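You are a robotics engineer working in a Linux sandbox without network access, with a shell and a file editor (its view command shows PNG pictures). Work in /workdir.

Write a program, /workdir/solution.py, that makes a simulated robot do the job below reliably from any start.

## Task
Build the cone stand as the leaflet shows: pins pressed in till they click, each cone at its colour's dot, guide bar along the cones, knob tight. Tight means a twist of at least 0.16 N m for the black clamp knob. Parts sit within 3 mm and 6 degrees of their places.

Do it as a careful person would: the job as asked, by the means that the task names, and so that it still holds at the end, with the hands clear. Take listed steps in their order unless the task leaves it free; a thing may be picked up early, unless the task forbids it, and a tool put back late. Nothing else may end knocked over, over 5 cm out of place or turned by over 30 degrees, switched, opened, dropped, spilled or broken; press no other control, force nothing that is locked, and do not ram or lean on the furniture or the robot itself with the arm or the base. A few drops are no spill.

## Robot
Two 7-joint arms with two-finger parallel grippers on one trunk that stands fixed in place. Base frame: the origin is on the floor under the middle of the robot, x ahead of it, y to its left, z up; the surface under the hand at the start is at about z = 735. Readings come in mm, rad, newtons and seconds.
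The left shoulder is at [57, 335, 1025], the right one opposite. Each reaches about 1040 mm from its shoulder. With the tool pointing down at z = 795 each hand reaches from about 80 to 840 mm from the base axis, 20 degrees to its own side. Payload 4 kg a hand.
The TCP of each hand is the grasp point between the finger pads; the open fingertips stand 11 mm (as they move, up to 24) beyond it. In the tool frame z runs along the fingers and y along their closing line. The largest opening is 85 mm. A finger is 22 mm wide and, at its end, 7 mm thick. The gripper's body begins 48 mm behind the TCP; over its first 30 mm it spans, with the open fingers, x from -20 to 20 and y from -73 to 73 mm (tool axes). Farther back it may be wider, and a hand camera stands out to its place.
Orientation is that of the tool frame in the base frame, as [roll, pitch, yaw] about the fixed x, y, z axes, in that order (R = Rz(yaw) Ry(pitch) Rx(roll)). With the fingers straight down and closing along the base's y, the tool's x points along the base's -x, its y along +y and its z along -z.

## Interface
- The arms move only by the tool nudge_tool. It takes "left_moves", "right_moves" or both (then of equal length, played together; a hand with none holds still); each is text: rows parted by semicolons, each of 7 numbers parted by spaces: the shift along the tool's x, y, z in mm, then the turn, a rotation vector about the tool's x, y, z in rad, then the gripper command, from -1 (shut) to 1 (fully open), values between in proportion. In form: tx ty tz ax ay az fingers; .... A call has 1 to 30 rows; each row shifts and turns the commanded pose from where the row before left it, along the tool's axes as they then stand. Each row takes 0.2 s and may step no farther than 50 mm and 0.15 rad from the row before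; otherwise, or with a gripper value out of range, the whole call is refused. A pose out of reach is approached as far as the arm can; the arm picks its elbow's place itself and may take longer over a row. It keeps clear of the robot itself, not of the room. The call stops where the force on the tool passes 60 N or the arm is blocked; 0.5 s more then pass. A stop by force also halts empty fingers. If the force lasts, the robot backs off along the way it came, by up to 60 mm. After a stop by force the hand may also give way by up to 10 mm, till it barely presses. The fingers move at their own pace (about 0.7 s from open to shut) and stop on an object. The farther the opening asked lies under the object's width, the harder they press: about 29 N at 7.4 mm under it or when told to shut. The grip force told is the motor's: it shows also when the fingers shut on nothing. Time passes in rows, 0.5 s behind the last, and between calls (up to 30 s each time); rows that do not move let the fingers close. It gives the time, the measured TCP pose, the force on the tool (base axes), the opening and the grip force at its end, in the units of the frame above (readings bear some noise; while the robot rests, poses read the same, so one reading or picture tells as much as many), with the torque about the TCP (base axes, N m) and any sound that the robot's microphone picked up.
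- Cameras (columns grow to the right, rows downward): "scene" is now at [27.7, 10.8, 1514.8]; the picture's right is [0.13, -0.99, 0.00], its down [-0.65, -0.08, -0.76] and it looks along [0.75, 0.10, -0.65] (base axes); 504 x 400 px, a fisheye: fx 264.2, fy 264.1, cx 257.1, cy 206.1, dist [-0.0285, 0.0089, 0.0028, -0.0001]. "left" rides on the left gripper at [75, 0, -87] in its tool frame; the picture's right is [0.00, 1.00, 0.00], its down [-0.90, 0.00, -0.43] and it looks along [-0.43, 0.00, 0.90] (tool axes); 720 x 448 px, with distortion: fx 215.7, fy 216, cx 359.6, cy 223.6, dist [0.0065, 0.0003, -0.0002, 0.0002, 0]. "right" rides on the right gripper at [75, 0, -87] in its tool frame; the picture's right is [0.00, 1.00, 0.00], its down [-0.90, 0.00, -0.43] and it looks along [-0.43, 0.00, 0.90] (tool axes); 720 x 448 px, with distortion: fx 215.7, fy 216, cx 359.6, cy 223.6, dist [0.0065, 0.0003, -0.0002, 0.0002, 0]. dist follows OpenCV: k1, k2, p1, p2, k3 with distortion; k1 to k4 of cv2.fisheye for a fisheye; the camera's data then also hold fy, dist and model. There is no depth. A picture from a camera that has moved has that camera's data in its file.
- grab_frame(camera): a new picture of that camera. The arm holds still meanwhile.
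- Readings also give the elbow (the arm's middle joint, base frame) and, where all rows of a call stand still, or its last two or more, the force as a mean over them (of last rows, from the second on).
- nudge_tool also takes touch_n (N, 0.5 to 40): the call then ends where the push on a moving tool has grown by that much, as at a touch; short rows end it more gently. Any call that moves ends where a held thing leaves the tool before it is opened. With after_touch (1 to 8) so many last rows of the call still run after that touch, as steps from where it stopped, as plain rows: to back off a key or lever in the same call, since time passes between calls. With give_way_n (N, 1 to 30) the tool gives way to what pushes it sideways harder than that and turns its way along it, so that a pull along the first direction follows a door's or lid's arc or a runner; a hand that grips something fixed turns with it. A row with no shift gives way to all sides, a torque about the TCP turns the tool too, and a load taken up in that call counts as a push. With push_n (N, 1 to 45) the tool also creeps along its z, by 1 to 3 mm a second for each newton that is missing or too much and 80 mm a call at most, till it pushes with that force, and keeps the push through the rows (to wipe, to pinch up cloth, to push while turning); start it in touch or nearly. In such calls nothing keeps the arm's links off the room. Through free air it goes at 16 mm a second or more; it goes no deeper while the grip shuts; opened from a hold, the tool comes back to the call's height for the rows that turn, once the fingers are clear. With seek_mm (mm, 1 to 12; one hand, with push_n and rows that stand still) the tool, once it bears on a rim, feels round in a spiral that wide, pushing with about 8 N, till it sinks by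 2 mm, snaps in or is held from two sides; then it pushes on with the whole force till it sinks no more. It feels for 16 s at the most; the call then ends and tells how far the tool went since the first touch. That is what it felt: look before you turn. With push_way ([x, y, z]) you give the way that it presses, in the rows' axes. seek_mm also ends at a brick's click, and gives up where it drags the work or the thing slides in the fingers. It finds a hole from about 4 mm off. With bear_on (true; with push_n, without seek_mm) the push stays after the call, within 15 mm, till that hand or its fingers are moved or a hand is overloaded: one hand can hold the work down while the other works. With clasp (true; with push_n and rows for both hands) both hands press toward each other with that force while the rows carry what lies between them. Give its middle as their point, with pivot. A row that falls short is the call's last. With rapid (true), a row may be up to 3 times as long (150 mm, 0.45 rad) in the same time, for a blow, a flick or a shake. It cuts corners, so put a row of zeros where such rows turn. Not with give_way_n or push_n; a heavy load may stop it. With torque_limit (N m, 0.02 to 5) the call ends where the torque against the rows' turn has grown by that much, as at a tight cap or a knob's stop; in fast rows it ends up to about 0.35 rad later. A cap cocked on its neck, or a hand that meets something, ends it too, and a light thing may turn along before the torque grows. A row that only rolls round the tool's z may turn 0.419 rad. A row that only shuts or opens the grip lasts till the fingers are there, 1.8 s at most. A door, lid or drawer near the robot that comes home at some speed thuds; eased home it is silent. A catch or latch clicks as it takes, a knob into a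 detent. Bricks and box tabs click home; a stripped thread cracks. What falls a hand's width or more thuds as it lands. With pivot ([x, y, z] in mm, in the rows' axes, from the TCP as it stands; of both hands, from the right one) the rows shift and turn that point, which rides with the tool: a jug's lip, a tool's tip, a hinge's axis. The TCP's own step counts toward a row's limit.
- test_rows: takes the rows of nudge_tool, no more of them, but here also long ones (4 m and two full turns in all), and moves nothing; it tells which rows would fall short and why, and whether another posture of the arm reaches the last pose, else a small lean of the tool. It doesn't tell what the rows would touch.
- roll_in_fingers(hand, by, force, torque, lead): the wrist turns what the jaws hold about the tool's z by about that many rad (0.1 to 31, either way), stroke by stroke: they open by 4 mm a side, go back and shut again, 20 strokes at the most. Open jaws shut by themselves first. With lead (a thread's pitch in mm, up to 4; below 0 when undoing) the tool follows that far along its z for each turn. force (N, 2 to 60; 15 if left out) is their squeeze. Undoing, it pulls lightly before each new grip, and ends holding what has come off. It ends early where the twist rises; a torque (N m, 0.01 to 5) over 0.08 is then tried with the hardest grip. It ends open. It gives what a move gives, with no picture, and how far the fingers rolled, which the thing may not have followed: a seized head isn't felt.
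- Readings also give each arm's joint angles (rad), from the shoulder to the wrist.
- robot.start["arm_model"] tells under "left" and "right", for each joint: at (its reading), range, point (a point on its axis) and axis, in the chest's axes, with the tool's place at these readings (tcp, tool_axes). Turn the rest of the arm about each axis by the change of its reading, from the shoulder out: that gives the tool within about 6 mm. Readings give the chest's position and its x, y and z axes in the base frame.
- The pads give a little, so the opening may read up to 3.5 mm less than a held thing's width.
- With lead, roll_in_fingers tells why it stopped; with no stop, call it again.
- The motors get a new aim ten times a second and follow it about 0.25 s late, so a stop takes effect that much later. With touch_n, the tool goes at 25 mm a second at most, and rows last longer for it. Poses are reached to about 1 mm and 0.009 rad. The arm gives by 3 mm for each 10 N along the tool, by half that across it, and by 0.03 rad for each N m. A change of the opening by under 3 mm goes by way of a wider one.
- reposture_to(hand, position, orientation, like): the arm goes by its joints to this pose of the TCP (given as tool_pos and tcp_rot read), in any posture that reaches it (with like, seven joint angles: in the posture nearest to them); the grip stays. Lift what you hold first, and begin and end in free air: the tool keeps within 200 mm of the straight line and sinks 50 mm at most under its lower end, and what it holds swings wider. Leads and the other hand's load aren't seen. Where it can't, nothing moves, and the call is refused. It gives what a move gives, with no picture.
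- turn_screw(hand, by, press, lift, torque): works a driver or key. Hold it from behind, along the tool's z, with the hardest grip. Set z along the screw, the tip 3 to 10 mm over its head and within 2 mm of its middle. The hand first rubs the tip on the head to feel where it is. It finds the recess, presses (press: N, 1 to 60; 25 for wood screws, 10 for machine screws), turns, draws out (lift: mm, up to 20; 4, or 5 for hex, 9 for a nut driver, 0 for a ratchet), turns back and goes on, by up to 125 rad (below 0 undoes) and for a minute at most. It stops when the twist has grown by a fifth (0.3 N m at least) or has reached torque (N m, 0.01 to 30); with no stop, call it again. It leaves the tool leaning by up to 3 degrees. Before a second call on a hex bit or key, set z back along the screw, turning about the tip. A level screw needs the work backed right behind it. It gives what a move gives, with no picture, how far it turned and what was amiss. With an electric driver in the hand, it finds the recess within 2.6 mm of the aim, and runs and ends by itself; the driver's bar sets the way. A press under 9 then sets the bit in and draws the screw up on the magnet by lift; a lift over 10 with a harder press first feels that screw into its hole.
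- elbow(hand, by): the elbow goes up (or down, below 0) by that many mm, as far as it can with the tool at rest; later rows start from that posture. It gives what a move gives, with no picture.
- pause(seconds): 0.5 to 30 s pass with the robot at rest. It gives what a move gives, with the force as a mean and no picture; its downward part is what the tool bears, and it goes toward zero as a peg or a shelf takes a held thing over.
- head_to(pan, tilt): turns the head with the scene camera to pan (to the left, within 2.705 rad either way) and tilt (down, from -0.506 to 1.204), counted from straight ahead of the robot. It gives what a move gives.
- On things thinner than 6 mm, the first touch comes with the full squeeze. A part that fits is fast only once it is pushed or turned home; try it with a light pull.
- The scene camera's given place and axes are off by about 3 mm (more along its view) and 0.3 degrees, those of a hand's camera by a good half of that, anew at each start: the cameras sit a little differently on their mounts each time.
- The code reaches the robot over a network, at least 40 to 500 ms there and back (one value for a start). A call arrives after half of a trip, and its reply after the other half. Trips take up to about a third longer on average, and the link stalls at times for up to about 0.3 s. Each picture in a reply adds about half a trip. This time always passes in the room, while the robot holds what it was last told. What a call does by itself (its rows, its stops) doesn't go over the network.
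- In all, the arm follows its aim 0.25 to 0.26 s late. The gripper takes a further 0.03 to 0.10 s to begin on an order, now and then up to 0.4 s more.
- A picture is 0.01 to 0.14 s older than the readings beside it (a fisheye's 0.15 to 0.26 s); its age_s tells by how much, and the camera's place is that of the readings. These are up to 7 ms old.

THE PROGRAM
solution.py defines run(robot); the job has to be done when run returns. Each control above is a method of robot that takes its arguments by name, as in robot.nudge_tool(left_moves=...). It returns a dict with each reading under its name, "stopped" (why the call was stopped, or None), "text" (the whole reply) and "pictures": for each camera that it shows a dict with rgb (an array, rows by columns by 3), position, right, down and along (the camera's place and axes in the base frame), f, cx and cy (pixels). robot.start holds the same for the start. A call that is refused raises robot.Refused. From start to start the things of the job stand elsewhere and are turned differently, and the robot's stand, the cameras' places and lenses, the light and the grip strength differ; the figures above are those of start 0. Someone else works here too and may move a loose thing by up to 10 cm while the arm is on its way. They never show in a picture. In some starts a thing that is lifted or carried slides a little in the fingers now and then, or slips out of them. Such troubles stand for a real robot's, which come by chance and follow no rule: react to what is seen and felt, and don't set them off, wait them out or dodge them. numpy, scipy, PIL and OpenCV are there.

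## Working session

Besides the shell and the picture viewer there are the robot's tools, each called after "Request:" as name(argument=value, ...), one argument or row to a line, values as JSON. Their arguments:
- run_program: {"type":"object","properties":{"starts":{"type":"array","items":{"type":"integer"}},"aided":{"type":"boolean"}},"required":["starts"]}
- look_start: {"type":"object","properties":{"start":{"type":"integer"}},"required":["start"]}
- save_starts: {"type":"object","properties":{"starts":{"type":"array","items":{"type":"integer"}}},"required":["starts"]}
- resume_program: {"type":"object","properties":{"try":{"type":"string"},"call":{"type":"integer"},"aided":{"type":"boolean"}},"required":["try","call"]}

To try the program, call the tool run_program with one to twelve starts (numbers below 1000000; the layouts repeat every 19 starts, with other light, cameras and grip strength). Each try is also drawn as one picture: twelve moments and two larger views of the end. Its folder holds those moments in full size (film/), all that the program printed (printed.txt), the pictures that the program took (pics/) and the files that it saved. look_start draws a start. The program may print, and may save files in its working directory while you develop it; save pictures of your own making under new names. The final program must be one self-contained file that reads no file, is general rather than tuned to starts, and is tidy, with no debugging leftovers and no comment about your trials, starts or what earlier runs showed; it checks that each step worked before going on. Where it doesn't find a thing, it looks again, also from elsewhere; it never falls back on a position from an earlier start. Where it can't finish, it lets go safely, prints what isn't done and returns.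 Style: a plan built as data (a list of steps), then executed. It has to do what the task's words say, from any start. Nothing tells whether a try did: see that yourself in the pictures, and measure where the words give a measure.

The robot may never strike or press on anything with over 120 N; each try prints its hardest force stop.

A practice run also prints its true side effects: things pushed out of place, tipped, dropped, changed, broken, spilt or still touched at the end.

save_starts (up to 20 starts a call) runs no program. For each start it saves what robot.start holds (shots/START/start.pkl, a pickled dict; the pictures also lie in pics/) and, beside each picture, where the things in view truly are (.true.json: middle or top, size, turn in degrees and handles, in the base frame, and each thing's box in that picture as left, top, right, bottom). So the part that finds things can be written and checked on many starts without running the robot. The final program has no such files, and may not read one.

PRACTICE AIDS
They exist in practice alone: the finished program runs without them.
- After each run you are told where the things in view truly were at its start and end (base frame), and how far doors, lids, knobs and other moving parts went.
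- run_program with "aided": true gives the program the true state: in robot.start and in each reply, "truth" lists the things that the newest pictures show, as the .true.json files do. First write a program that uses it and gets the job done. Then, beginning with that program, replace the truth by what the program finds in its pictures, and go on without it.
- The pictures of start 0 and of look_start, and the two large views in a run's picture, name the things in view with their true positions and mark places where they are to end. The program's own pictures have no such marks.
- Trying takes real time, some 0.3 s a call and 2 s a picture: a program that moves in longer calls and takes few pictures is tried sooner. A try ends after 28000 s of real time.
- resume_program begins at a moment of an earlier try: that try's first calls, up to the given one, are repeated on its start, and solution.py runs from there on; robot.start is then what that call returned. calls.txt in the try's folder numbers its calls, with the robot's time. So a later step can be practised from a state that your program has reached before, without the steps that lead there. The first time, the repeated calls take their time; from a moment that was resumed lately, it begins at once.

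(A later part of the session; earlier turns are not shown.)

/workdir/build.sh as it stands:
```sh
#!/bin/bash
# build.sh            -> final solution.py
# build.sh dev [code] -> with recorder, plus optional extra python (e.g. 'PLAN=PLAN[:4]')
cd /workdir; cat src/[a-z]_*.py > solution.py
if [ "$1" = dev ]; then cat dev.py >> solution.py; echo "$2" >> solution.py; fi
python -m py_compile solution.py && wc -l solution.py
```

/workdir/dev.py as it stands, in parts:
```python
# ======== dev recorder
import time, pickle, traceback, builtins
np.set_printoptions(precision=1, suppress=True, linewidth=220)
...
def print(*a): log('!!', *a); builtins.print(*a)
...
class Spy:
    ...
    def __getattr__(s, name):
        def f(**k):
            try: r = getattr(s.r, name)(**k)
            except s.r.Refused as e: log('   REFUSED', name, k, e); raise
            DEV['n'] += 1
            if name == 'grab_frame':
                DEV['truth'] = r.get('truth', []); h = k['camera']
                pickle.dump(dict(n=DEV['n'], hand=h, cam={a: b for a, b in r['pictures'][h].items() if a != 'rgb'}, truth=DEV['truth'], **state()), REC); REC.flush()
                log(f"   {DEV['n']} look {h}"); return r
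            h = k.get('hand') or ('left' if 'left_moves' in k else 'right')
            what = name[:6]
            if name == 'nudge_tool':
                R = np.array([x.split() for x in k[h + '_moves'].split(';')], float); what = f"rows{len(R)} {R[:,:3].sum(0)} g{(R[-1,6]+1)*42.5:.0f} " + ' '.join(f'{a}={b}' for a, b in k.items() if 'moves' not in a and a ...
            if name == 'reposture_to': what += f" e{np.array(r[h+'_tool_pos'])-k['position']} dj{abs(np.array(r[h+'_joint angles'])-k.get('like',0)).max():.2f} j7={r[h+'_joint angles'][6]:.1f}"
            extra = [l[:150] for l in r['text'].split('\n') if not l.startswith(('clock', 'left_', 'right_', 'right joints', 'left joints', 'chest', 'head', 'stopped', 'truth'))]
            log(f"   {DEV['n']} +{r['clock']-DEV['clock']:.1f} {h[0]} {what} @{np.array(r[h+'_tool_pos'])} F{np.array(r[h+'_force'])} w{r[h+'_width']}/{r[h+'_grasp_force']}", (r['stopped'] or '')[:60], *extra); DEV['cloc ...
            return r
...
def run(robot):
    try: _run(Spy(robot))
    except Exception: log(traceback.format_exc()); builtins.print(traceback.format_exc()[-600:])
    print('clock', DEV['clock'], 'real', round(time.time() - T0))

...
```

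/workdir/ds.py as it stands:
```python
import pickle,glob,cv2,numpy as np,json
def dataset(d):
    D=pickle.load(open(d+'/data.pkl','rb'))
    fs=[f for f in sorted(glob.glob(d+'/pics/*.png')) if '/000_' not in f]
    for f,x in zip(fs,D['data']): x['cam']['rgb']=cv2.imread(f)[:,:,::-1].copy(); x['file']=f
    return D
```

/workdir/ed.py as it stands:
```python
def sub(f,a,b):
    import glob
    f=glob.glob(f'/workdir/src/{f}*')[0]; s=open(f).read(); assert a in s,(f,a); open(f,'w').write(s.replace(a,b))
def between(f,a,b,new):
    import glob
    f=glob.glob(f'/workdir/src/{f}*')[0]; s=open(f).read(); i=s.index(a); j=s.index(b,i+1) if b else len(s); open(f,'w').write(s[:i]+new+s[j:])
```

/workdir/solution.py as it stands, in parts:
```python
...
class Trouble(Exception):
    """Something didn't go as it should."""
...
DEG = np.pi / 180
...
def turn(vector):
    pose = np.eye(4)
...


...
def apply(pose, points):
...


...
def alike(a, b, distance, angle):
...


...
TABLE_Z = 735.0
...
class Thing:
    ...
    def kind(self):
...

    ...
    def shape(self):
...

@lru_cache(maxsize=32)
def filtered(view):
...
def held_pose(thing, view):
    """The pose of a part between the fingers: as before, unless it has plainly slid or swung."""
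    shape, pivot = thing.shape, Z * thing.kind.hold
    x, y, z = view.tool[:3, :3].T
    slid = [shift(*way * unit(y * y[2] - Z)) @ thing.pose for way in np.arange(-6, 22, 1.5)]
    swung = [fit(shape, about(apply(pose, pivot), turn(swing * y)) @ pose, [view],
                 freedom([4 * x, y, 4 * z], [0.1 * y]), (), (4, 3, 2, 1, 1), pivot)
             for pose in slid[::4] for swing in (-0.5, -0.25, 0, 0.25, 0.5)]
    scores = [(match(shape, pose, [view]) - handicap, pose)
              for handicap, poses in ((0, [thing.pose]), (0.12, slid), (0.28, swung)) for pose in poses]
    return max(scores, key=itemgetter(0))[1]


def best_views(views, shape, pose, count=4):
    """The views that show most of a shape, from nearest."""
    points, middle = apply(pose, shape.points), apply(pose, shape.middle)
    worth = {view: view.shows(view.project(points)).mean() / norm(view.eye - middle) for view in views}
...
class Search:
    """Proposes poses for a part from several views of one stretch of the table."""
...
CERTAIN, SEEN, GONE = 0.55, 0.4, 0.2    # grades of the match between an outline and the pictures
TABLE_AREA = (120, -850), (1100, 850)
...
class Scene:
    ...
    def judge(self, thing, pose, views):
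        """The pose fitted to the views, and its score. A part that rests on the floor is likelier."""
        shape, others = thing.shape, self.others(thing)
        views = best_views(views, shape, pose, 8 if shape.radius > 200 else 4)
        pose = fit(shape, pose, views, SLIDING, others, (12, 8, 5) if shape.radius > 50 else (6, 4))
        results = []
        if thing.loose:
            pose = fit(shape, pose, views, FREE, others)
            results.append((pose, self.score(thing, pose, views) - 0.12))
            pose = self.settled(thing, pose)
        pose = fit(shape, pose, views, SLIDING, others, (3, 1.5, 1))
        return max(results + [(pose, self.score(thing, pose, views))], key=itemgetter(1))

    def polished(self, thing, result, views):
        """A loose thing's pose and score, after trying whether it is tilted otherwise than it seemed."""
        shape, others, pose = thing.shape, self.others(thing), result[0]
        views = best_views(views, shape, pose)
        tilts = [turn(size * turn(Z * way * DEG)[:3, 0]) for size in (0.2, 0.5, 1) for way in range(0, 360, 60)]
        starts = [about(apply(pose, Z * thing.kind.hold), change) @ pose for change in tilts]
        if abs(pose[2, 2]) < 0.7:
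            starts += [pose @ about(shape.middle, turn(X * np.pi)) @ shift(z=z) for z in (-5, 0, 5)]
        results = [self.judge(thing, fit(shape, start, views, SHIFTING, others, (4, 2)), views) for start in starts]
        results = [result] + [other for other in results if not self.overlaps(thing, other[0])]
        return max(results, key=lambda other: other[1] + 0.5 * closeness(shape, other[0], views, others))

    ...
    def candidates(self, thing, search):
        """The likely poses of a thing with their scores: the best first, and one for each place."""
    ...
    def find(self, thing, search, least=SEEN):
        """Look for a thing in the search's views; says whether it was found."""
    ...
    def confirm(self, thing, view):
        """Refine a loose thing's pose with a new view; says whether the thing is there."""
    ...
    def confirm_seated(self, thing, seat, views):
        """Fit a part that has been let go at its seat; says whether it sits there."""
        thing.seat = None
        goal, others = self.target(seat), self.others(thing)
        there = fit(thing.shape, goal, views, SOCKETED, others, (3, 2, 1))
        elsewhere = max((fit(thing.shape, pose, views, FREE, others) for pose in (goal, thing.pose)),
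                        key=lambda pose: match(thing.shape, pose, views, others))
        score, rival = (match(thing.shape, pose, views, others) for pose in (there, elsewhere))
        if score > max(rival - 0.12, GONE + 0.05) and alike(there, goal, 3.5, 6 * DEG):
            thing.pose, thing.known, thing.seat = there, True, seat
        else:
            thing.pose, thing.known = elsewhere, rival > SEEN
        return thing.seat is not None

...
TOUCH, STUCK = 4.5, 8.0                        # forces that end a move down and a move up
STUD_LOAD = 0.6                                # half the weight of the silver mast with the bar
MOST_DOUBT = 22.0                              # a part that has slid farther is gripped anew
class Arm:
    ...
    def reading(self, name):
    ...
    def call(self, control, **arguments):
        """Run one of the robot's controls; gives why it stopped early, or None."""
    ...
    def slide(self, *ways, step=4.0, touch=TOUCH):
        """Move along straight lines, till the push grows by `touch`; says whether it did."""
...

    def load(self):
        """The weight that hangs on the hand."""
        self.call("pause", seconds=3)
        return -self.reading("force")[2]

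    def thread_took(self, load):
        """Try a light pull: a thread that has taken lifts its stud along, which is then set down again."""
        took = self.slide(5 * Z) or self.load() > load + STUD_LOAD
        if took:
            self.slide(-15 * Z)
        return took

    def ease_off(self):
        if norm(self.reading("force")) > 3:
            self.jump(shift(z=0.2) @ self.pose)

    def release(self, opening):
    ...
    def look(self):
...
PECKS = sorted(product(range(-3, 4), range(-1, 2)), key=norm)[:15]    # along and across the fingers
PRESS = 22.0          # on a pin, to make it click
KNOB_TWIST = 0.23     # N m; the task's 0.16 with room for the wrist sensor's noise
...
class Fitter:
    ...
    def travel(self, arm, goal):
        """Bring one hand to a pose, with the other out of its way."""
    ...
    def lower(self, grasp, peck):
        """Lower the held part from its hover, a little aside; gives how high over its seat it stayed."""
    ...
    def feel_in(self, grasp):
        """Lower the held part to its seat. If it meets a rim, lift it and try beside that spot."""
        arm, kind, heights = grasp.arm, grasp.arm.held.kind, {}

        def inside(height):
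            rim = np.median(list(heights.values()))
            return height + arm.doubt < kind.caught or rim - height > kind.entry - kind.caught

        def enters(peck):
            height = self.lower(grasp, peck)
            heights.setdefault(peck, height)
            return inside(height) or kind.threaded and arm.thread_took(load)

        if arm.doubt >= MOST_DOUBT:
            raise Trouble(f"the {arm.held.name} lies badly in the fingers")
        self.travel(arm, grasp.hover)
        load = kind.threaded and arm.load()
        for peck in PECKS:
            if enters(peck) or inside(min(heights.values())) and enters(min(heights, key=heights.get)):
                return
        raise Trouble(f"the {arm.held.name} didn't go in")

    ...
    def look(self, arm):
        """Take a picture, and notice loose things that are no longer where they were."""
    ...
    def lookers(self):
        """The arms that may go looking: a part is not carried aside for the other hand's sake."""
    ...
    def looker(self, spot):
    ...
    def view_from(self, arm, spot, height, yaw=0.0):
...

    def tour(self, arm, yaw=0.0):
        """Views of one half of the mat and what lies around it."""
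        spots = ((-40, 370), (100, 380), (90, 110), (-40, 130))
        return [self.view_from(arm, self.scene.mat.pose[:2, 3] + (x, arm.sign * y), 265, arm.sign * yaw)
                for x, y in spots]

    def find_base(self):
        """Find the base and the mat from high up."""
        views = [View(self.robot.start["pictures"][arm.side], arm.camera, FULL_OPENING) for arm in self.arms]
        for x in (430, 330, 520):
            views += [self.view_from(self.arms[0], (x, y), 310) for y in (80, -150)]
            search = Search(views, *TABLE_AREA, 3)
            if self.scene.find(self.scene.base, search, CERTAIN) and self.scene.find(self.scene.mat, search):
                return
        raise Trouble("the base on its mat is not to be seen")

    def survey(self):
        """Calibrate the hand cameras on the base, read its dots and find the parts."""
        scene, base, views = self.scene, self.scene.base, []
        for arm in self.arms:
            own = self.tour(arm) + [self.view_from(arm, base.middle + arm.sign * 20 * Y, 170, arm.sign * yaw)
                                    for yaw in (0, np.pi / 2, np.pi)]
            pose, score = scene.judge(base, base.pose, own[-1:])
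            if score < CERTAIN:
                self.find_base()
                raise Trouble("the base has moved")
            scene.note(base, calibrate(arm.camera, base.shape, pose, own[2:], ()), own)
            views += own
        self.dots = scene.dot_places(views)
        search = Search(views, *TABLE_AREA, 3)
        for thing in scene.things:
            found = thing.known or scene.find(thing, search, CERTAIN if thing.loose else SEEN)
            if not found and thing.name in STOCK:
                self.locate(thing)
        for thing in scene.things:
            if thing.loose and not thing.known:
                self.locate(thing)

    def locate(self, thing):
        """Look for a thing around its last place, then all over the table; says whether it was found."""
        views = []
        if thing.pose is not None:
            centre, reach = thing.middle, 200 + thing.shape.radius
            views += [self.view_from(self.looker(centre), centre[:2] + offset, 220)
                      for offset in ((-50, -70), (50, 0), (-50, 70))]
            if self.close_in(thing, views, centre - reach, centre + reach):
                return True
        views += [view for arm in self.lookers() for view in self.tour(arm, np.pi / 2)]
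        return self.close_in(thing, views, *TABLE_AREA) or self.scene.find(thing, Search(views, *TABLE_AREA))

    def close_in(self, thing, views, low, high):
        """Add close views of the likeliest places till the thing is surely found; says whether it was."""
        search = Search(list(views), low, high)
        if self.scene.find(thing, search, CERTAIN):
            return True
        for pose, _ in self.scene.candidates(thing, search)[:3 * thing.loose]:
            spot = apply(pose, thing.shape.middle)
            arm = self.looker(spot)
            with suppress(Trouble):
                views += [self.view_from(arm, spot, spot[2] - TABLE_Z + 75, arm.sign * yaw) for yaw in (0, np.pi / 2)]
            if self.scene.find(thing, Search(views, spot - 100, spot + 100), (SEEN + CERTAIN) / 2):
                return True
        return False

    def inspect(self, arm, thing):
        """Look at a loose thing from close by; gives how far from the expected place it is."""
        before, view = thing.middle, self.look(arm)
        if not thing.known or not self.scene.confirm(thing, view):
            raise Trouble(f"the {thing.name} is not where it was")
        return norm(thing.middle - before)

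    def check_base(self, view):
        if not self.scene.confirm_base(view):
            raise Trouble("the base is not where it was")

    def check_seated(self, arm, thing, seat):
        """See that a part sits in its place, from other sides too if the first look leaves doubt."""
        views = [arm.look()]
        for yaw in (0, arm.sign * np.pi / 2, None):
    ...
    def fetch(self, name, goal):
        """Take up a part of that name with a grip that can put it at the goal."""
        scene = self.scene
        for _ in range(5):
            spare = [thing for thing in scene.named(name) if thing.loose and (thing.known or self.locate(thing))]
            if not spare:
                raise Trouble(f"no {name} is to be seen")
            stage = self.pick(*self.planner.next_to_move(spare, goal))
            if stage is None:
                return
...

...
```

```bash
cd /workdir; cat t4.py; grep -E "find |^==" runs/016_start50/log.txt | sed -E 's/ +/ /g' | cut -c1-130 | head -40
```

```text
exec(open('t2.py').read().split("\nif __name__")[0])
def truthname(n):
    for k in ('pad','insert','lower mast','upper mast','bar','knob','pin','base'):
        if k in n: return k
    return n.split()[0]+' cone'
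def compare(t,truth):
    c=[x for x in truth if truthname(x['name'])==t.name]
    if not c: return 0,t.middle
    x=min(c,key=lambda x:norm(x['centre']-t.middle)); return max(norm(x['centre']-t.middle),abs(x['tilt']-tilt(t.pose)/DEG)/2),f"{t.middle-x['centre']} tilt {x['tilt']}"
def one(d):
    cv2.setNumThreads(1); L=[]
    D,cams,V,S,sc=prep(d); sc.base.known=True; S=[v for v in V if v.tag!='close']; s=Search(S,(130,-850),(1100,850),3); T0=time.time()
    for t in sc.things[1:]:
        if t.known: continue
        if not sc.find(t,s): L.append(f'  MISSING {t.name}'); continue
        best=sc.score(t,t.pose,t.views); e,txt=compare(t,D['truth'])
        if e>2 or best<.55 or t.loose and tilt(t.pose)>DEG: L.append(f'   {t.name} {txt} t{tilt(t.pose)/DEG:.0f} {best:.2f}')
    print(d,round(time.time()-T0),*L,sep='\n',flush=True); return d,[t.pose for t in sc.things]
if __name__=='__main__':
  from multiprocessing import Pool
  pickle.dump(dict(Pool(2).map(one,sorted(glob.glob('runs/009*')),1)),open('tmp/poses.pkl','wb'))
== find the base call 0 clock 0 real 0
 find base True [590.6 -62.5 751. ] t0.0 h-90.0 ERR [ 0.6 -2.5 0. ] t0 h-90.0 0.66
 find mat True [515.2 -66.1 738. ] t0.0 h90.0 0.65
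== find the parts call 5 clock 13.9 real 33
 find leaflet True [827.9 -23.8 867.6] t30.0 h-87.5 0.66
 find rack True [410.4 34.7 751. ] t0.0 h89.9 0.69
 find holder True [ 415. -325. 752.] t0.0 h90.0 0.56
 find bar True [490.1 -60.2 747. ] t0.0 h90.0 ERR [ 0.1 -0.2 0. ] t0 h-90.0 0.90
 find red cone False - 0.00
 find yellow cone True [ 726.6 -388.9 786.3] t9.4 ERR [ 0.6 -0.9 0.3] t9 0.69
 find green cone True [642.4 333.2 789. ] t0.0 ERR [0.4 0.2 0. ] t0 0.80
 find blue cone True [574.4 211.6 789. ] t0.0 ERR [ 0.4 -0.4 0. ] t0 0.72
 find pad True [403. 267.9 747. ] t0.0 ERR [-0. -0.1 0. ] t0 0.85
 find pad True [683.6 153.6 747. ] t0.0 ERR [-0.4 -0.4 0. ] t0 0.82
 find pad True [ 551.7 -336. 747. ] t0.0 ERR [-0.3 -0. 0. ] t0 0.79
 find pad False - 0.00
 find insert True [677.2 -89. 758. ] t0.0 ERR [ 0.2 -0. 0. ] t0 0.89
 find insert True [ 389.2 -203.1 758. ] t0.0 ERR [ 0.2 -0.1 0. ] t0 0.78
 find insert True [370.9 348.7 758. ] t0.0 ERR [-0.1 -0.3 0. ] t0 0.75
 find insert True [569.6 390.4 755.9] t14.9 ERR [ 0.6 -0.6 -0.1] t14 0.69
 find knob True [ 362.5 -458.4 750. ] t0.0 0.70
 find red cone False - 0.00
 find red cone True [ 517. -564. 769.6] t77.7 ERR [ 0. 0. -0.4] t78 0.64
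 find pad False - 0.00
 find pad False - 0.00
== pin at +135 mm call 84 clock 222.8 real 1094
== pin at +55 mm call 106 clock 272.1 real 1173
== pin at -135 mm call 125 clock 308.3 real 1251
```

```bash
cd /workdir; python - <<'E'
from ed import *
sub('c_','@lru_cache(maxsize=32)','@lru_cache(maxsize=16)')
sub('c_','''    return max(scores, key=itemgetter(0))[1]


def best_views(views, shape, pose, count=4):
    """The views that show most of a shape, from nearest."""
''','''    best = max(scores, key=itemgetter(0))[1]
    return thing.pose if alike(best, thing.pose, 2, 3 * DEG) else best


def best_views(views, shape, pose):
    """The views that show most of a shape, from nearest; more of them if it is very small or large."""
    count = 6 if shape.radius < 20 else 4 if shape.radius < 200 else 8
''')
sub('d_','views = best_views(views, shape, pose, 8 if shape.radius > 200 else 4)','views = best_views(views, shape, pose)')
sub('d_','''        if score > max(rival - 0.12, GONE + 0.05) and alike(there, goal, 3.5, 6 * DEG):
''','''        likeliest = score > rival - 0.12 or thing.kind.threaded
        if likeliest and score > GONE + 0.05 and alike(there, goal, 3.5, 6 * DEG):
''')
between('e_','    def load(self):','    def ease_off','''    def load(self):
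        """The weight that hangs on the hand, as the mean of many noisy readings."""
        weights = []
        for _ in range(16):
            self.call("pause", seconds=0.5)
            weights.append(-self.reading("force")[2])
        return np.mean(weights)

    def thread_took(self):
        """Try a light pull: a thread that has taken lifts its stud along, which is then set down again."""
        took = self.slide(5 * Z) or self.load() > STUD_LOAD
        if took:
            self.slide(-15 * Z)
        return took

''')
sub('e_','STUD_LOAD = 0.6                                # half','STUD_LOAD = 0.65                               # half')
between('g_','''        def inside(height):''','''        raise Trouble(f"the {arm.held.name} didn't go in")''','''        def inside(height):
            rim = min(max(heights.values()), kind.entry + arm.doubt + 3)
            return height + arm.doubt < kind.caught or rim - height > kind.entry - kind.caught

        def enters(peck):
            height = self.lower(grasp, peck)
            heights.setdefault(peck, height)
            return arm.thread_took() if kind.threaded else inside(height)

        if arm.doubt >= MOST_DOUBT:
            raise Trouble(f"the {arm.held.name} lies badly in the fingers")
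        self.travel(arm, grasp.hover)
        for peck in PECKS:
            if enters(peck) or inside(min(heights.values())) and enters(min(heights, key=heights.get)):
                return
''')
between('g_','    def tour(','    def find_base','''    def tour(self, arm, stops):
        """Views of one half of the mat and what lies around it."""
        return [self.view_from(arm, self.scene.mat.pose[:2, 3] + (x, arm.sign * y), 265, arm.sign * yaw * DEG)
                for x, y, yaw in stops]

''')
sub('g_','''            own = self.tour(arm) + [self.view_from(arm, base.middle + arm.sign * 20 * Y, 170, arm.sign * yaw)
                                    for yaw in (0, np.pi / 2, np.pi)]
''','''            own = self.tour(arm, SHORT_TOUR)
            own += [self.view_from(arm, base.middle + arm.sign * 20 * Y, 170, yaw) for yaw in arm.sign * THREE_SIDES]
''')
between('g_','    def locate(','    def check_base','''    def locate(self, thing):
        """Look for a thing around its last place, then all over the table; says whether it was found."""
        views = []
        if thing.pose is not None:
            centre, reach = thing.middle, 200 + thing.shape.radius
            views += [self.view_from(self.looker(centre), centre[:2] + offset, 220)
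                      for offset in ((-50, -70), (50, 0), (-50, 70))]
            if self.close_in(thing, Search(views, centre - reach, centre + reach), (SEEN + CERTAIN) / 2):
                return True
        views += [view for arm in self.lookers() for view in self.tour(arm, LONG_TOUR)]
        return self.close_in(thing, Search(views, *TABLE_AREA), SEEN)

    def close_in(self, thing, search, least):
        """Find a thing in a search's views, or else by a close look at its likeliest places."""
        if self.scene.find(thing, search, CERTAIN if thing.loose else least):
            return True
        return thing.loose and any(self.examine(thing, apply(pose, thing.shape.middle), least)
                                   for pose, _ in self.scene.candidates(thing, search)[:3])

    def examine(self, thing, spot, least=SEEN):
        """Look for a thing at a spot, slantwise from three sides; says whether it is there."""
        arm, views = self.looker(spot), []
        for yaw in arm.sign * THREE_SIDES:
            with suppress(Trouble):
                views.append(self.view_from(arm, spot - 35 * turn(Z * yaw)[:3, 0], spot[2] - TABLE_Z + 65, yaw))
        return bool(views) and self.scene.find(thing, Search(views, spot - 110, spot + 110), least)

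    def sight(self, thing):
        """Says whether a loose thing's pose is known, or could be found. The knob's tilt needs a close look."""
        if (thing.known or self.locate(thing)) and thing.name == "knob":
            thing.known = self.examine(thing, thing.middle)
        return thing.known

    def inspect(self, arm, thing):
        """Look at a loose thing from close by; gives how far from the expected pose it is."""
        middle, axis, view = thing.middle, thing.pose[:3, 2], self.look(arm)
        if not thing.known or not self.scene.confirm(thing, view):
            raise Trouble(f"the {thing.name} is not where it was")
        return max(norm(thing.middle - middle), 15 * norm(thing.pose[:3, 2] - axis))

''')
sub('g_','if thing.loose and (thing.known or self.locate(thing))]','if thing.loose and self.sight(thing)]')
sub('g_','''PRESS = 22.0''','''SHORT_TOUR = ((-40, 370, 0), (100, 380, 0), (90, 110, 0), (-40, 130, 0))    # from the mat's middle, and a yaw
LONG_TOUR = ((-40, 130, 90), (90, 110, 90), (100, 380, 90), (130, 500, 0), (-10, 500, 0), (-40, 370, 90))
THREE_SIDES = np.array([0, 90, 180]) * DEG
PRESS = 22.0''')
E
sed -i "s/lambda r, a, l: f\"{r}\"/lambda r, a: f\"{r}\"/" dev.py
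python - <<'E'
s=open('/workdir/dev.py').read()
s=s.replace("            h = k.get('hand') or","            if name == 'pause': return r\n            h = k.get('hand') or")
s=s.replace("print('clock', DEV['clock'], 'real', round(time.time() - T0))","print('clock', DEV['clock'], 'real', round(time.time() - T0), 'cpu', round(time.process_time()), 'MB', resource.getrusage(0).ru_maxrss // 1024)").replace("import time, pickle","import time, resource, pickle")
open('/workdir/dev.py','w').write(s)
E
./build.sh; awk 'length>118' solution.py; grep -n "best_views(" src/*.py | cut -c1-140; cat t7.py | head -60
```

```text
1880 solution.py
src/c_vision.py:252:def best_views(views, shape, pose):
src/d_scene.py:138:        views = best_views(views, shape, pose)
src/d_scene.py:151:        views = best_views(views, shape, pose)
src/d_scene.py:166:        thing.pose, thing.views = pose, best_views(views, thing.shape, pose)
src/d_scene.py:175:        views, others = best_views(views, thing.shape, socket), self.others(thing)
# offline planner test on the survey data sets
import time,sys
exec(open('solution.py').read())
from ds import *
np.set_printoptions(precision=1,suppress=True,linewidth=200)
P=pickle.load(open('tmp/poses.pkl','rb'))
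class R: pass
_route=Planner.route
def route(p,arm,goal):
    try: return _route(p,arm,goal)
    except Trouble:
        print('   from',arm.aim[:3,3],arm.aim[:3,2],arm.posture(arm.aim),'to',goal[:3,3],goal[:3,2],arm.posture(goal),arm.held and arm.held.name)
        _s=Planner.slack
        def slack(p,arm,stops): r=_s(p,arm,stops); print('     ',round(r,1),[(s[:3,3].round().tolist(),arm.posture(s) is not None) for s in stops[1:-1]]); return r
        Planner.slack=slack
        try: _route(p,arm,goal)
        finally: Planner.slack=_s
Planner.route=route
for d in [d for d in sorted(P) if not sys.argv[1:] or d[-2:] in sys.argv[1:]]:
    D=pickle.load(open(d+'/data.pkl','rb')); r=R(); r.start=D['start']; r.start['pictures']={h:json.load(open(f'{d}/pics/000_{h}.json')) for h in('left','right')}
    f=Fitter(r); sc=f.scene; f.dots={'yellow': -135, 'green': -55, 'red': 55, 'blue': 135}
    for t,p in zip(sc.things,P[d]): t.pose=p; t.known=True; t.socketed=t.name in('pin','lower mast','upper mast')
    N=[0]
    def jump(a,g): a.aim=g; N[0]+=1; assert alike(a.pose_at(a.posture(g)),g,.01,.001)
    Arm.jump=jump
    print(d,sc.base.middle); t0=time.time()
    for st in PLAN:
        if st.action is not Fitter.install: continue
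        name,place,h=st.arguments; seat=shift(f.dots.get(place,place),0,h); goal=sc.target(seat)
        try:
          for _ in range(5):
            t,gl=f.planner.next_to_move([t for t in sc.named(name) if t.loose],goal)
            m=f.planner.first_move(t,gl); c,g,stage=m.cost,m.grasp,m.stage; a=g.arm
            a.opening=t.kind.width+PLAY; f.travel(a,g.hover); a.held=t; a.grip=inv(g.pose)@t.pose
            g2=f.planner.delivery(a,goal if stage is None else stage,t.kind.entry+HOVER if stage is None else 30); f.travel(a,g2.hover)
            t1,t2=(angle_between(x.pose[:3,2],-Z)/DEG for x in(g,g2))
            if c>8 or stage is not None or max(t1,t2)>13: print('  ',st.title,t.name,t.middle,round(tilt(t.pose)/DEG),a.side,round(c,1),round(g.cost,1),round(g2.cost,1),'tilts',round(t1),round(t2),'' if stage is None else f'stage {stage[:3,3]} {stage[:3,2]}')
            t.pose=g2.pose@a.grip; a.held=None; t.socketed=False
            f.move(a,a.within_reach(shift(z=max(approach(t),t.kind.entry+HOVER))@g2.pose))
            if stage is None: t.seat=seat; break
        except Trouble as e: print('  TROUBLE',st.title,e); [setattr(a,'held',None) for a in f.arms]
    print('  jumps',N[0],round(time.time()-t0))
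```

```bash
cd /workdir; python - <<'E'
from ed import *
sub('g_','''        arm, views = self.looker(spot), []
        for yaw in arm.sign * THREE_SIDES:
            with suppress(Trouble):
                views.append(self.view_from(arm, spot - 35 * turn(Z * yaw)[:3, 0], spot[2] - TABLE_Z + 65, yaw))
''','''        arm, height, views = self.looker(spot), spot[2] - TABLE_Z + 48 + min(thing.shape.radius, 60), []
        for yaw in arm.sign * THREE_SIDES:
            with suppress(Trouble):
                views.append(self.view_from(arm, spot - 35 * turn(Z * yaw)[:3, 0], height, yaw))
''')
E
./build.sh dev 'DEV["limit"]=4000; PLAN=PLAN[:-2]'
```

```text
1965 solution.py
```

Request:
run_program(
  starts=[50,69,74,75,79,100,70,90],
  aided=true,
)

```text
start 50: the program ran to its end; ended at 1889 s after 630 calls; force stops 0; side effects: none; picture: runs/017_start50/film.png
truly, at the start (base frame, mm): cone stand base middle [590.0, -60.0, 751.0], turned -90.0 degrees; grey felt pad middle [403.0, 268.0, 747.0], turned -19.0 degrees; white cone insert middle [677.0, -89.0, 758.0], turned 158.0 degrees; yellow overlock cone middle [726.0, -388.0, 786.0], turned -125.0 degrees; grey felt pad middle [684.0, 154.0, 747.0], turned -9.0 degrees; white cone insert middle [389.0, -203.0, 758.0], turned 107.0 degrees; green overlock cone middle [642.0, 333.0, 789.0], turned -178.0 degrees; grey felt pad middle [501.0, -591.0, 741.0], turned -82.0 degrees; white cone insert middle [569.0, 391.0, 756.0], turned -147.0 degrees; red overlock cone middle [517.0, -564.0, 770.0], turned -2.0 degrees; grey felt pad middle [552.0, -336.0, 747.0], turned -126.0 degrees; white cone insert middle [371.0, 349.0, 758.0], turned 161.0 degrees; blue overlock cone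 middle [574.0, 212.0, 789.0], turned -102.0 degrees; black lower mast middle [415.0, -352.0, 804.0], turned -90.0 degrees; silver upper mast middle [415.0, -298.0, 806.0], turned -90.0 degrees; thread guide bar middle [490.0, -60.0, 747.0], turned -90.0 degrees
truly, at the end (base frame, mm): cone stand base middle [590.0, -60.0, 751.0], turned -90.0 degrees; grey felt pad middle [403.0, 268.0, 747.0], turned -19.0 degrees; white cone insert middle [505.0, 314.0, 758.0], turned 150.0 degrees; yellow overlock cone middle [726.0, -388.0, 786.0], turned -125.0 degrees; grey felt pad middle [684.0, 154.0, 747.0], turned -9.0 degrees; white cone insert middle [477.0, -205.0, 758.0], turned 108.0 degrees; green overlock cone middle [642.0, 333.0, 789.0], turned -178.0 degrees; grey felt pad middle [501.0, -591.0, 741.0], turned -82.0 degrees; white cone insert middle [569.0, 391.0, 756.0], turned -147.0 degrees; red overlock cone middle [517.0, -564.0, 770.0], turned -2.0 degrees; grey felt pad middle [552.0, -336.0, 747.0], turned -126.0 degrees; white cone insert middle [371.0, 349.0, 758.0], turned 161.0 degrees; blue overlock cone middle [574.0, 212.0, 789.0], turned -102.0 degrees; black lower mast middle [415.0, -352.0, 804.0], turned -90.0 degrees; silver upper mast middle [415.0, -298.0, 806.0], turned -90.0 degrees; thread guide bar middle [605.0, -446.0, 747.0], turned -180.0 degrees
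pin at +55 mm: the pin slipped out of the right hand
pin at -55 mm: the pin is not where it was
pin at -55 mm: the pin can't be gripped where it is
pin at -55 mm: no pin could be gripped well
pin at -55 mm: the pin is not where it was
pin at -55 mm: the pin is not where it was
pin at -55 mm: the pin can't be gripped where it is
Not done: pin at -55 mm; pad at +135 mm; pad at +55 mm; pad at -135 mm; pad at -55 mm; insert at +135 mm; insert at +55 mm; insert at -135 mm; insert at -55 mm; red cone at its dot; yellow cone at its dot; green cone at its dot; blue cone at its dot; black mast into the base; silver mast into the black one; guide bar onto the mast; knob onto the stud
clock 1889.0 real 3295 cpu 692 MB 421

start 69: the program ran to its end; ended at 1212 s after 499 calls; force stops 0; side effects: none; picture: runs/017_start69/film.png
truly, at the start (base frame, mm): cone stand base middle [590.0, -60.0, 751.0], turned -90.0 degrees; grey felt pad middle [403.0, 268.0, 747.0], turned -19.0 degrees; white cone insert middle [677.0, -89.0, 758.0], turned 158.0 degrees; yellow overlock cone middle [726.0, -389.0, 786.0], turned -125.0 degrees; grey felt pad middle [684.0, 154.0, 747.0], turned -9.0 degrees; white cone insert middle [389.0, -203.0, 758.0], turned 107.0 degrees; green overlock cone middle [642.0, 333.0, 789.0], turned -178.0 degrees; grey felt pad middle [500.0, -591.0, 741.0], turned -82.0 degrees; white cone insert middle [569.0, 391.0, 756.0], turned -147.0 degrees; red overlock cone middle [517.0, -564.0, 770.0], turned -2.0 degrees; grey felt pad middle [552.0, -336.0, 747.0], turned -126.0 degrees; white cone insert middle [371.0, 349.0, 758.0], turned 160.0 degrees; blue overlock cone middle [574.0, 212.0, 789.0], turned -102.0 degrees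; black lower mast middle [415.0, -352.0, 804.0], turned -90.0 degrees; silver upper mast middle [415.0, -298.0, 806.0], turned -90.0 degrees; thread guide bar middle [490.0, -60.0, 747.0], turned -90.0 degrees
truly, at the end (base frame, mm): cone stand base middle [590.0, -60.0, 751.0], turned -90.0 degrees; grey felt pad middle [590.0, 75.0, 767.0], turned -35.0 degrees; white cone insert middle [590.0, -194.0, 790.0], turned 157.0 degrees; yellow overlock cone middle [589.0, 75.0, 821.0], turned -123.0 degrees; grey felt pad middle [590.0, -115.0, 767.0], turned -38.0 degrees; green overlock cone middle [590.0, -5.0, 821.0], turned 137.0 degrees; grey felt pad middle [590.0, -5.0, 767.0], turned -37.0 degrees; red overlock cone middle [589.0, -114.0, 821.0], turned 105.0 degrees; grey felt pad middle [590.0, -195.0, 767.0], turned -96.0 degrees; blue overlock cone middle [590.0, -194.0, 821.0], turned -98.0 degrees; black lower mast middle [590.0, -60.0, 802.0], turned 0.0 degrees; silver upper mast middle [590.0, -60.0, 899.0], turned -90.0 degrees; thread guide bar middle [589.0, -60.0, 937.0], turned -90.0 degrees; cone pin middle [590.0, -195.0, 786.0], turned -90.0 degrees; black clamp knob middle [590.0, -60.0, 958.0], turned 122.0 degrees; mast holder middle [415.0, -325.0, 752.0], turned -90.0 degrees
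The cone stand is built.
clock 1211.8 real 2642 cpu 380 MB 345

start 74: the program ran to its end; ended at 1116 s after 457 calls; force stops 0; side effects: none; picture: runs/017_start74/film.png
truly, at the start (base frame, mm): cone stand base middle [501.0, 55.0, 751.0], turned -90.0 degrees; grey felt pad middle [373.0, 479.0, 747.0], turned -109.0 degrees; white cone insert middle [349.0, -16.0, 758.0], turned 13.0 degrees; yellow overlock cone middle [584.0, -180.0, 789.0], turned 92.0 degrees; grey felt pad middle [389.0, 311.0, 747.0], turned -20.0 degrees; white cone insert middle [264.0, 28.0, 758.0], turned 73.0 degrees; green overlock cone middle [495.0, 466.0, 789.0], turned -137.0 degrees; grey felt pad middle [336.0, -400.0, 745.0], turned 71.0 degrees; white cone insert middle [591.0, 282.0, 758.0], turned -5.0 degrees; red overlock cone middle [552.0, -364.0, 789.0], turned 43.0 degrees; grey felt pad middle [430.0, -168.0, 747.0], turned 176.0 degrees; white cone insert middle [584.0, 203.0, 758.0], turned -18.0 degrees; blue overlock cone middle [490.0, 325.0, 789.0], turned 175.0 degrees; black lower mast middle [324.0, -236.0, 804.0], turned -90.0 degrees; silver upper mast middle [324.0, -182.0, 806.0], turned -90.0 degrees; thread guide bar middle [401.0, 56.0, 747.0], turned -90.0 degrees
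truly, at the end (base frame, mm): cone stand base middle [501.0, 55.0, 751.0], turned -90.0 degrees; grey felt pad middle [501.0, 190.0, 767.0], turned -110.0 degrees; yellow overlock cone middle [502.0, 190.0, 821.0], turned 92.0 degrees; grey felt pad middle [500.0, 0.0, 767.0], turned -19.0 degrees; green overlock cone middle [501.0, 111.0, 821.0], turned 163.0 degrees; grey felt pad middle [501.0, 110.0, 767.0], turned 68.0 degrees; red overlock cone middle [501.0, 1.0, 821.0], turned 43.0 degrees; grey felt pad middle [500.0, -80.0, 767.0], turned 176.0 degrees; blue overlock cone middle [501.0, -80.0, 821.0], turned 130.0 degrees; black lower mast middle [500.0, 55.0, 802.0], turned 0.0 degrees; silver upper mast middle [500.0, 55.0, 899.0], turned -90.0 degrees; thread guide bar middle [500.0, 55.0, 937.0], turned -90.0 degrees; black clamp knob middle [500.0, 55.0, 958.0], turned 15.0 degrees; mast holder middle [324.0, -209.0, 752.0], turned -90.0 degrees
The cone stand is built.
clock 1115.7 real 2505 cpu 346 MB 280

start 75: the program ran to its end; ended at 1431 s after 547 calls; force stops 0; side effects: none; picture: runs/017_start75/film.png
truly, at the start (base frame, mm): cone stand base middle [633.0, -62.0, 751.0], turned 84.0 degrees; grey felt pad middle [474.0, 296.0, 747.0], turned 46.0 degrees; white cone insert middle [348.0, 8.0, 758.0], turned -126.0 degrees; yellow overlock cone middle [655.0, -306.0, 789.0], turned 92.0 degrees; grey felt pad middle [711.0, 455.0, 741.0], turned 41.0 degrees; white cone insert middle [411.0, -457.0, 758.0], turned 56.0 degrees; green overlock cone middle [686.0, 297.0, 789.0], turned 50.0 degrees; grey felt pad middle [578.0, -588.0, 741.0], turned 76.0 degrees; white cone insert middle [526.0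, 215.0, 758.0], turned 75.0 degrees; red overlock cone middle [641.0, -404.0, 789.0], turned 163.0 degrees; grey felt pad middle [499.0, -283.0, 747.0], turned 91.0 degrees; white cone insert middle [499.0, 399.0, 752.0], turned 180.0 degrees; blue overlock cone middle [619.0, 174.0, 789.0], turned 127.0 degrees; black lower mast middle [415.0, -352.0, 804.0], turned -90.0 degrees; silver upper mast middle [415.0, -298.0, 806.0], turned -90.0 degrees; thread guide bar middle [490.0, -60.0, 747.0], turned -90.0 degrees
truly, at the end (base frame, mm): cone stand base middle [633.0, -62.0, 751.0], turned 84.0 degrees; grey felt pad middle [647.0, 72.0, 767.0], turned -15.0 degrees; yellow overlock cone middle [621.0, -196.0, 821.0], turned 92.0 degrees; grey felt pad middle [628.0, -117.0, 767.0], turned -19.0 degrees; green overlock cone middle [628.0, -116.0, 821.0], turned 5.0 degrees; grey felt pad middle [620.0, -196.0, 767.0], turned 105.0 degrees; red overlock cone middle [639.0, -7.0, 821.0], turned 164.0 degrees; grey felt pad middle [639.0, -7.0, 767.0], turned 121.0 degrees; blue overlock cone middle [647.0, 73.0, 821.0], turned 83.0 degrees; black lower mast middle [633.0, -61.0, 802.0], turned -6.0 degrees; silver upper mast middle [633.0, -61.0, 899.0], turned -96.0 degrees; thread guide bar middle [633.0, -61.0, 937.0], turned -95.0 degrees; black clamp knob middle [633.0, -61.0, 958.0], turned -80.0 degrees; mast holder middle [415.0, -325.0, 752.0], turned -90.0 degrees
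pad at +135 mm: the pad can't be put there as it is held
pad at +135 mm: the pad can't be put there as it is held
knob onto the stud: the knob is not where it was
The cone stand is built.
clock 1430.7 real 3328 cpu 500 MB 287

start 79: the program ran to its end; ended at 1175 s after 499 calls; force stops 0; side effects: none; picture: runs/017_start79/film.png
truly, at the start (base frame, mm): cone stand base middle [547.0, -23.0, 751.0], turned 94.0 degrees; grey felt pad middle [535.0, 204.0, 747.0], turned -66.0 degrees; white cone insert middle [440.0, -225.0, 758.0], turned 94.0 degrees; yellow overlock cone middle [609.0, -302.0, 789.0], turned -114.0 degrees; grey felt pad middle [325.0, 299.0, 747.0], turned 163.0 degrees; white cone insert middle [302.0, 5.0, 758.0], turned 158.0 degrees; green overlock cone middle [655.0, 476.0, 783.0], turned -75.0 degrees; grey felt pad middle [466.0, -326.0, 747.0], turned -165.0 degrees; white cone insert middle [460.0, 365.0, 758.0], turned -21.0 degrees; red overlock cone middle [598.0, -448.0, 789.0], turned -32.0 degrees; grey felt pad middle [514.0, -536.0, 741.0], turned 178.0 degrees; white cone insert middle [446.0, 296.0, 758.0], turned 92.0 degrees; blue overlock cone middle [675.0, 269.0, 786.0], turned 49.0 degrees; black lower mast middle [365.0, -302.0, 804.0], turned -90.0 degrees; silver upper mast middle [365.0, -248.0, 806.0], turned -90.0 degrees; thread guide bar middle [440.0, -10.0, 747.0], turned -90.0 degrees
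truly, at the end (base frame, mm): cone stand base middle [547.0, -23.0, 751.0], turned 93.0 degrees; grey felt pad middle [539.0, 111.0, 767.0], turned -67.0 degrees; yellow overlock cone middle [555.0, -158.0, 821.0], turned -114.0 degrees; grey felt pad middle [544.0, 32.0, 767.0], turned 133.0 degrees; green overlock cone middle [550.0, -78.0, 821.0], turned -167.0 degrees; grey felt pad middle [555.0, -158.0, 767.0], turned -120.0 degrees; red overlock cone middle [543.0, 32.0, 821.0], turned -32.0 degrees; grey felt pad middle [550.0, -78.0, 767.0], turned -122.0 degrees; blue overlock cone middle [539.0, 111.0, 821.0], turned -14.0 degrees; black lower mast middle [547.0, -23.0, 802.0], turned 3.0 degrees; silver upper mast middle [547.0, -23.0, 899.0], turned -88.0 degrees; thread guide bar middle [547.0, -23.0, 937.0], turned -87.0 degrees; black clamp knob middle [547.0, -23.0, 958.0], turned 144.0 degrees; mast holder middle [364.0, -277.0, 752.0], turned -90.0 degrees
The cone stand is built.
clock 1175.4 real 2540 cpu 407 MB 280

start 100: the program ran to its end; ended at 1127 s after 469 calls; force stops 0; side effects: none; picture: runs/017_start100/film.png
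truly, at the start (base frame, mm): cone stand base middle [482.0, 73.0, 751.0], turned 90.0 degrees; grey felt pad middle [353.0, 397.0, 747.0], turned -13.0 degrees; white cone insert middle [229.0, -48.0, 758.0], turned -4.0 degrees; yellow overlock cone middle [482.0, -155.0, 789.0], turned -173.0 degrees; grey felt pad middle [528.0, 409.0, 747.0], turned -29.0 degrees; white cone insert middle [238.0, -103.0, 758.0], turned 116.0 degrees; green overlock cone middle [434.0, 478.0, 789.0], turned -166.0 degrees; grey felt pad middle [409.0, -310.0, 747.0], turned -8.0 degrees; white cone insert middle [389.0, 323.0, 758.0], turned 151.0 degrees; red overlock cone middle [511.0, -352.0, 789.0], turned -95.0 degrees; grey felt pad middle [370.0, -235.0, 747.0], turned -90.0 degrees; white cone insert middle [202.0, 450.0, 758.0], turned 81.0 degrees; blue overlock cone middle [529.0, 298.0, 789.0], turned -14.0 degrees; black lower mast middle [265.0, -252.0, 804.0], turned -90.0 degrees; silver upper mast middle [265.0, -198.0, 806.0], turned -90.0 degrees; thread guide bar middle [340.0, 40.0, 747.0], turned -90.0 degrees
truly, at the end (base frame, mm): cone stand base middle [482.0, 73.0, 751.0], turned 90.0 degrees; grey felt pad middle [482.0, 128.0, 767.0], turned -43.0 degrees; yellow overlock cone middle [483.0, -62.0, 821.0], turned -173.0 degrees; grey felt pad middle [481.0, 208.0, 767.0], turned -75.0 degrees; green overlock cone middle [482.0, 17.0, 821.0], turned 133.0 degrees; grey felt pad middle [483.0, 18.0, 767.0], turned -7.0 degrees; red overlock cone middle [483.0, 128.0, 821.0], turned -95.0 degrees; grey felt pad middle [483.0, -62.0, 767.0], turned -30.0 degrees; blue overlock cone middle [482.0, 208.0, 821.0], turned -59.0 degrees; black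 lower mast middle [482.0, 73.0, 802.0], turned 0.0 degrees; silver upper mast middle [482.0, 73.0, 899.0], turned -90.0 degrees; thread guide bar middle [482.0, 73.0, 937.0], turned -90.0 degrees; black clamp knob middle [482.0, 73.0, 958.0], turned 15.0 degrees; mast holder middle [265.0, -225.0, 752.0], turned -90.0 degrees
The cone stand is built.
clock 1127.0 real 2550 cpu 394 MB 280

start 70: the program ran to its end; ended at 1403 s after 558 calls; force stops 0; side effects: none; picture: runs/017_start70/film.png
truly, at the start (base frame, mm): cone stand base middle [490.0, 140.0, 751.0], turned -90.0 degrees; grey felt pad middle [617.0, 527.0, 745.0], turned -139.0 degrees; white cone insert middle [434.0, -180.0, 758.0], turned -2.0 degrees; yellow overlock cone middle [537.0, -176.0, 789.0], turned -143.0 degrees; grey felt pad middle [480.0, 383.0, 747.0], turned -66.0 degrees; white cone insert middle [411.0, -86.0, 758.0], turned -65.0 degrees; green overlock cone middle [409.0, 542.0, 789.0], turned 47.0 degrees; grey felt pad middle [315.0, -289.0, 747.0], turned 86.0 degrees; white cone insert middle [511.0, 561.0, 758.0], turned 34.0 degrees; red overlock cone middle [492.0, -376.0, 783.0], turned 148.0 degrees; grey felt pad middle [587.0, 95.0, 747.0], turned 103.0 degrees; white cone insert middle [290.0, 597.0, 755.0], turned -15.0 degrees; blue overlock cone middle [583.0, 421.0, 789.0], turned -52.0 degrees; black lower mast middle [315.0, -152.0, 804.0], turned -90.0 degrees; silver upper mast middle [315.0, -98.0, 806.0], turned -90.0 degrees; thread guide bar middle [390.0, 140.0, 747.0], turned -90.0 degrees
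truly, at the end (base frame, mm): cone stand base middle [490.0, 140.0, 751.0], turned -90.0 degrees; grey felt pad middle [490.0, 275.0, 767.0], turned 173.0 degrees; yellow overlock cone middle [490.0, 274.0, 821.0], turned -143.0 degrees; grey felt pad middle [490.0, 85.0, 767.0], turned -65.0 degrees; green overlock cone middle [490.0, 194.0, 821.0], turned -28.0 degrees; grey felt pad middle [490.0, 195.0, 767.0], turned 117.0 degrees; red overlock cone middle [490.0, 84.0, 821.0], turned 147.0 degrees; grey felt pad middle [490.0, 5.0, 767.0], turned 94.0 degrees; blue overlock cone middle [490.0, 5.0, 821.0], turned -113.0 degrees; black lower mast middle [490.0, 140.0, 802.0], turned 0.0 degrees; silver upper mast middle [490.0, 141.0, 899.0], turned -90.0 degrees; thread guide bar middle [490.0, 141.0, 937.0], turned -90.0 degrees; black clamp knob middle [490.0, 141.0, 958.0], turned 151.0 degrees; mast holder middle [315.0, -124.0, 752.0], turned -90.0 degrees
insert at -135 mm: the insert slipped out of the left hand
The cone stand is built.
clock 1402.5 real 2852 cpu 469 MB 404

start 90: the program ran to its end; ended at 1670 s after 574 calls; force stops 0; side effects: none; picture: runs/017_start90/film.png
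truly, at the start (base frame, mm): cone stand base middle [540.0, -60.0, 751.0], turned -90.0 degrees; grey felt pad middle [488.0, 304.0, 747.0], turned 157.0 degrees; white cone insert middle [633.0, 27.0, 758.0], turned 9.0 degrees; yellow overlock cone middle [525.0, -310.0, 789.0], turned -173.0 degrees; grey felt pad middle [356.0, 235.0, 747.0], turned 25.0 degrees; white cone insert middle [376.0, -129.0, 758.0], turned 180.0 degrees; green overlock cone middle [596.0, 454.0, 760.0], turned 170.0 degrees; grey felt pad middle [541.0, -428.0, 747.0], turned 4.0 degrees; white cone insert middle [484.0, 180.0, 758.0], turned 100.0 degrees; red overlock cone middle [611.0, -525.0, 786.0], turned -122.0 degrees; grey felt pad middle [305.0, -491.0, 747.0], turned -100.0 degrees; white cone insert middle [460.0, 458.0, 752.0], turned -26.0 degrees; blue overlock cone middle [574.0, 188.0, 789.0], turned -134.0 degrees; black lower mast middle [365.0, -352.0, 804.0], turned -90.0 degrees; silver upper mast middle [365.0, -298.0, 806.0], turned -90.0 degrees; thread guide bar middle [440.0, -60.0, 747.0], turned -90.0 degrees
truly, at the end (base frame, mm): cone stand base middle [540.0, -60.0, 751.0], turned -90.0 degrees; grey felt pad middle [540.0, 75.0, 767.0], turned 127.0 degrees; yellow overlock cone middle [541.0, 75.0, 821.0], turned -173.0 degrees; green overlock cone middle [539.0, -5.0, 821.0], turned 123.0 degrees; grey felt pad middle [540.0, -195.0, 767.0], turned 34.0 degrees; red overlock cone middle [540.0, -115.0, 821.0], turned -119.0 degrees; grey felt pad middle [541.0, -5.0, 767.0], turned -26.0 degrees; blue overlock cone middle [541.0, -195.0, 821.0], turned -179.0 degrees; black lower mast middle [540.0, -60.0, 802.0], turned 0.0 degrees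; silver upper mast middle [541.0, -60.0, 899.0], turned -90.0 degrees; thread guide bar middle [540.0, -60.0, 937.0], turned -90.0 degrees; black clamp knob middle [541.0, -60.0, 958.0], turned 0.0 degrees; mast holder middle [365.0, -325.0, 752.0], turned -90.0 degrees
insert at -55 mm: the insert is not where it was
The cone stand is built.
clock 1669.8 real 3210 cpu 517 MB 396
```

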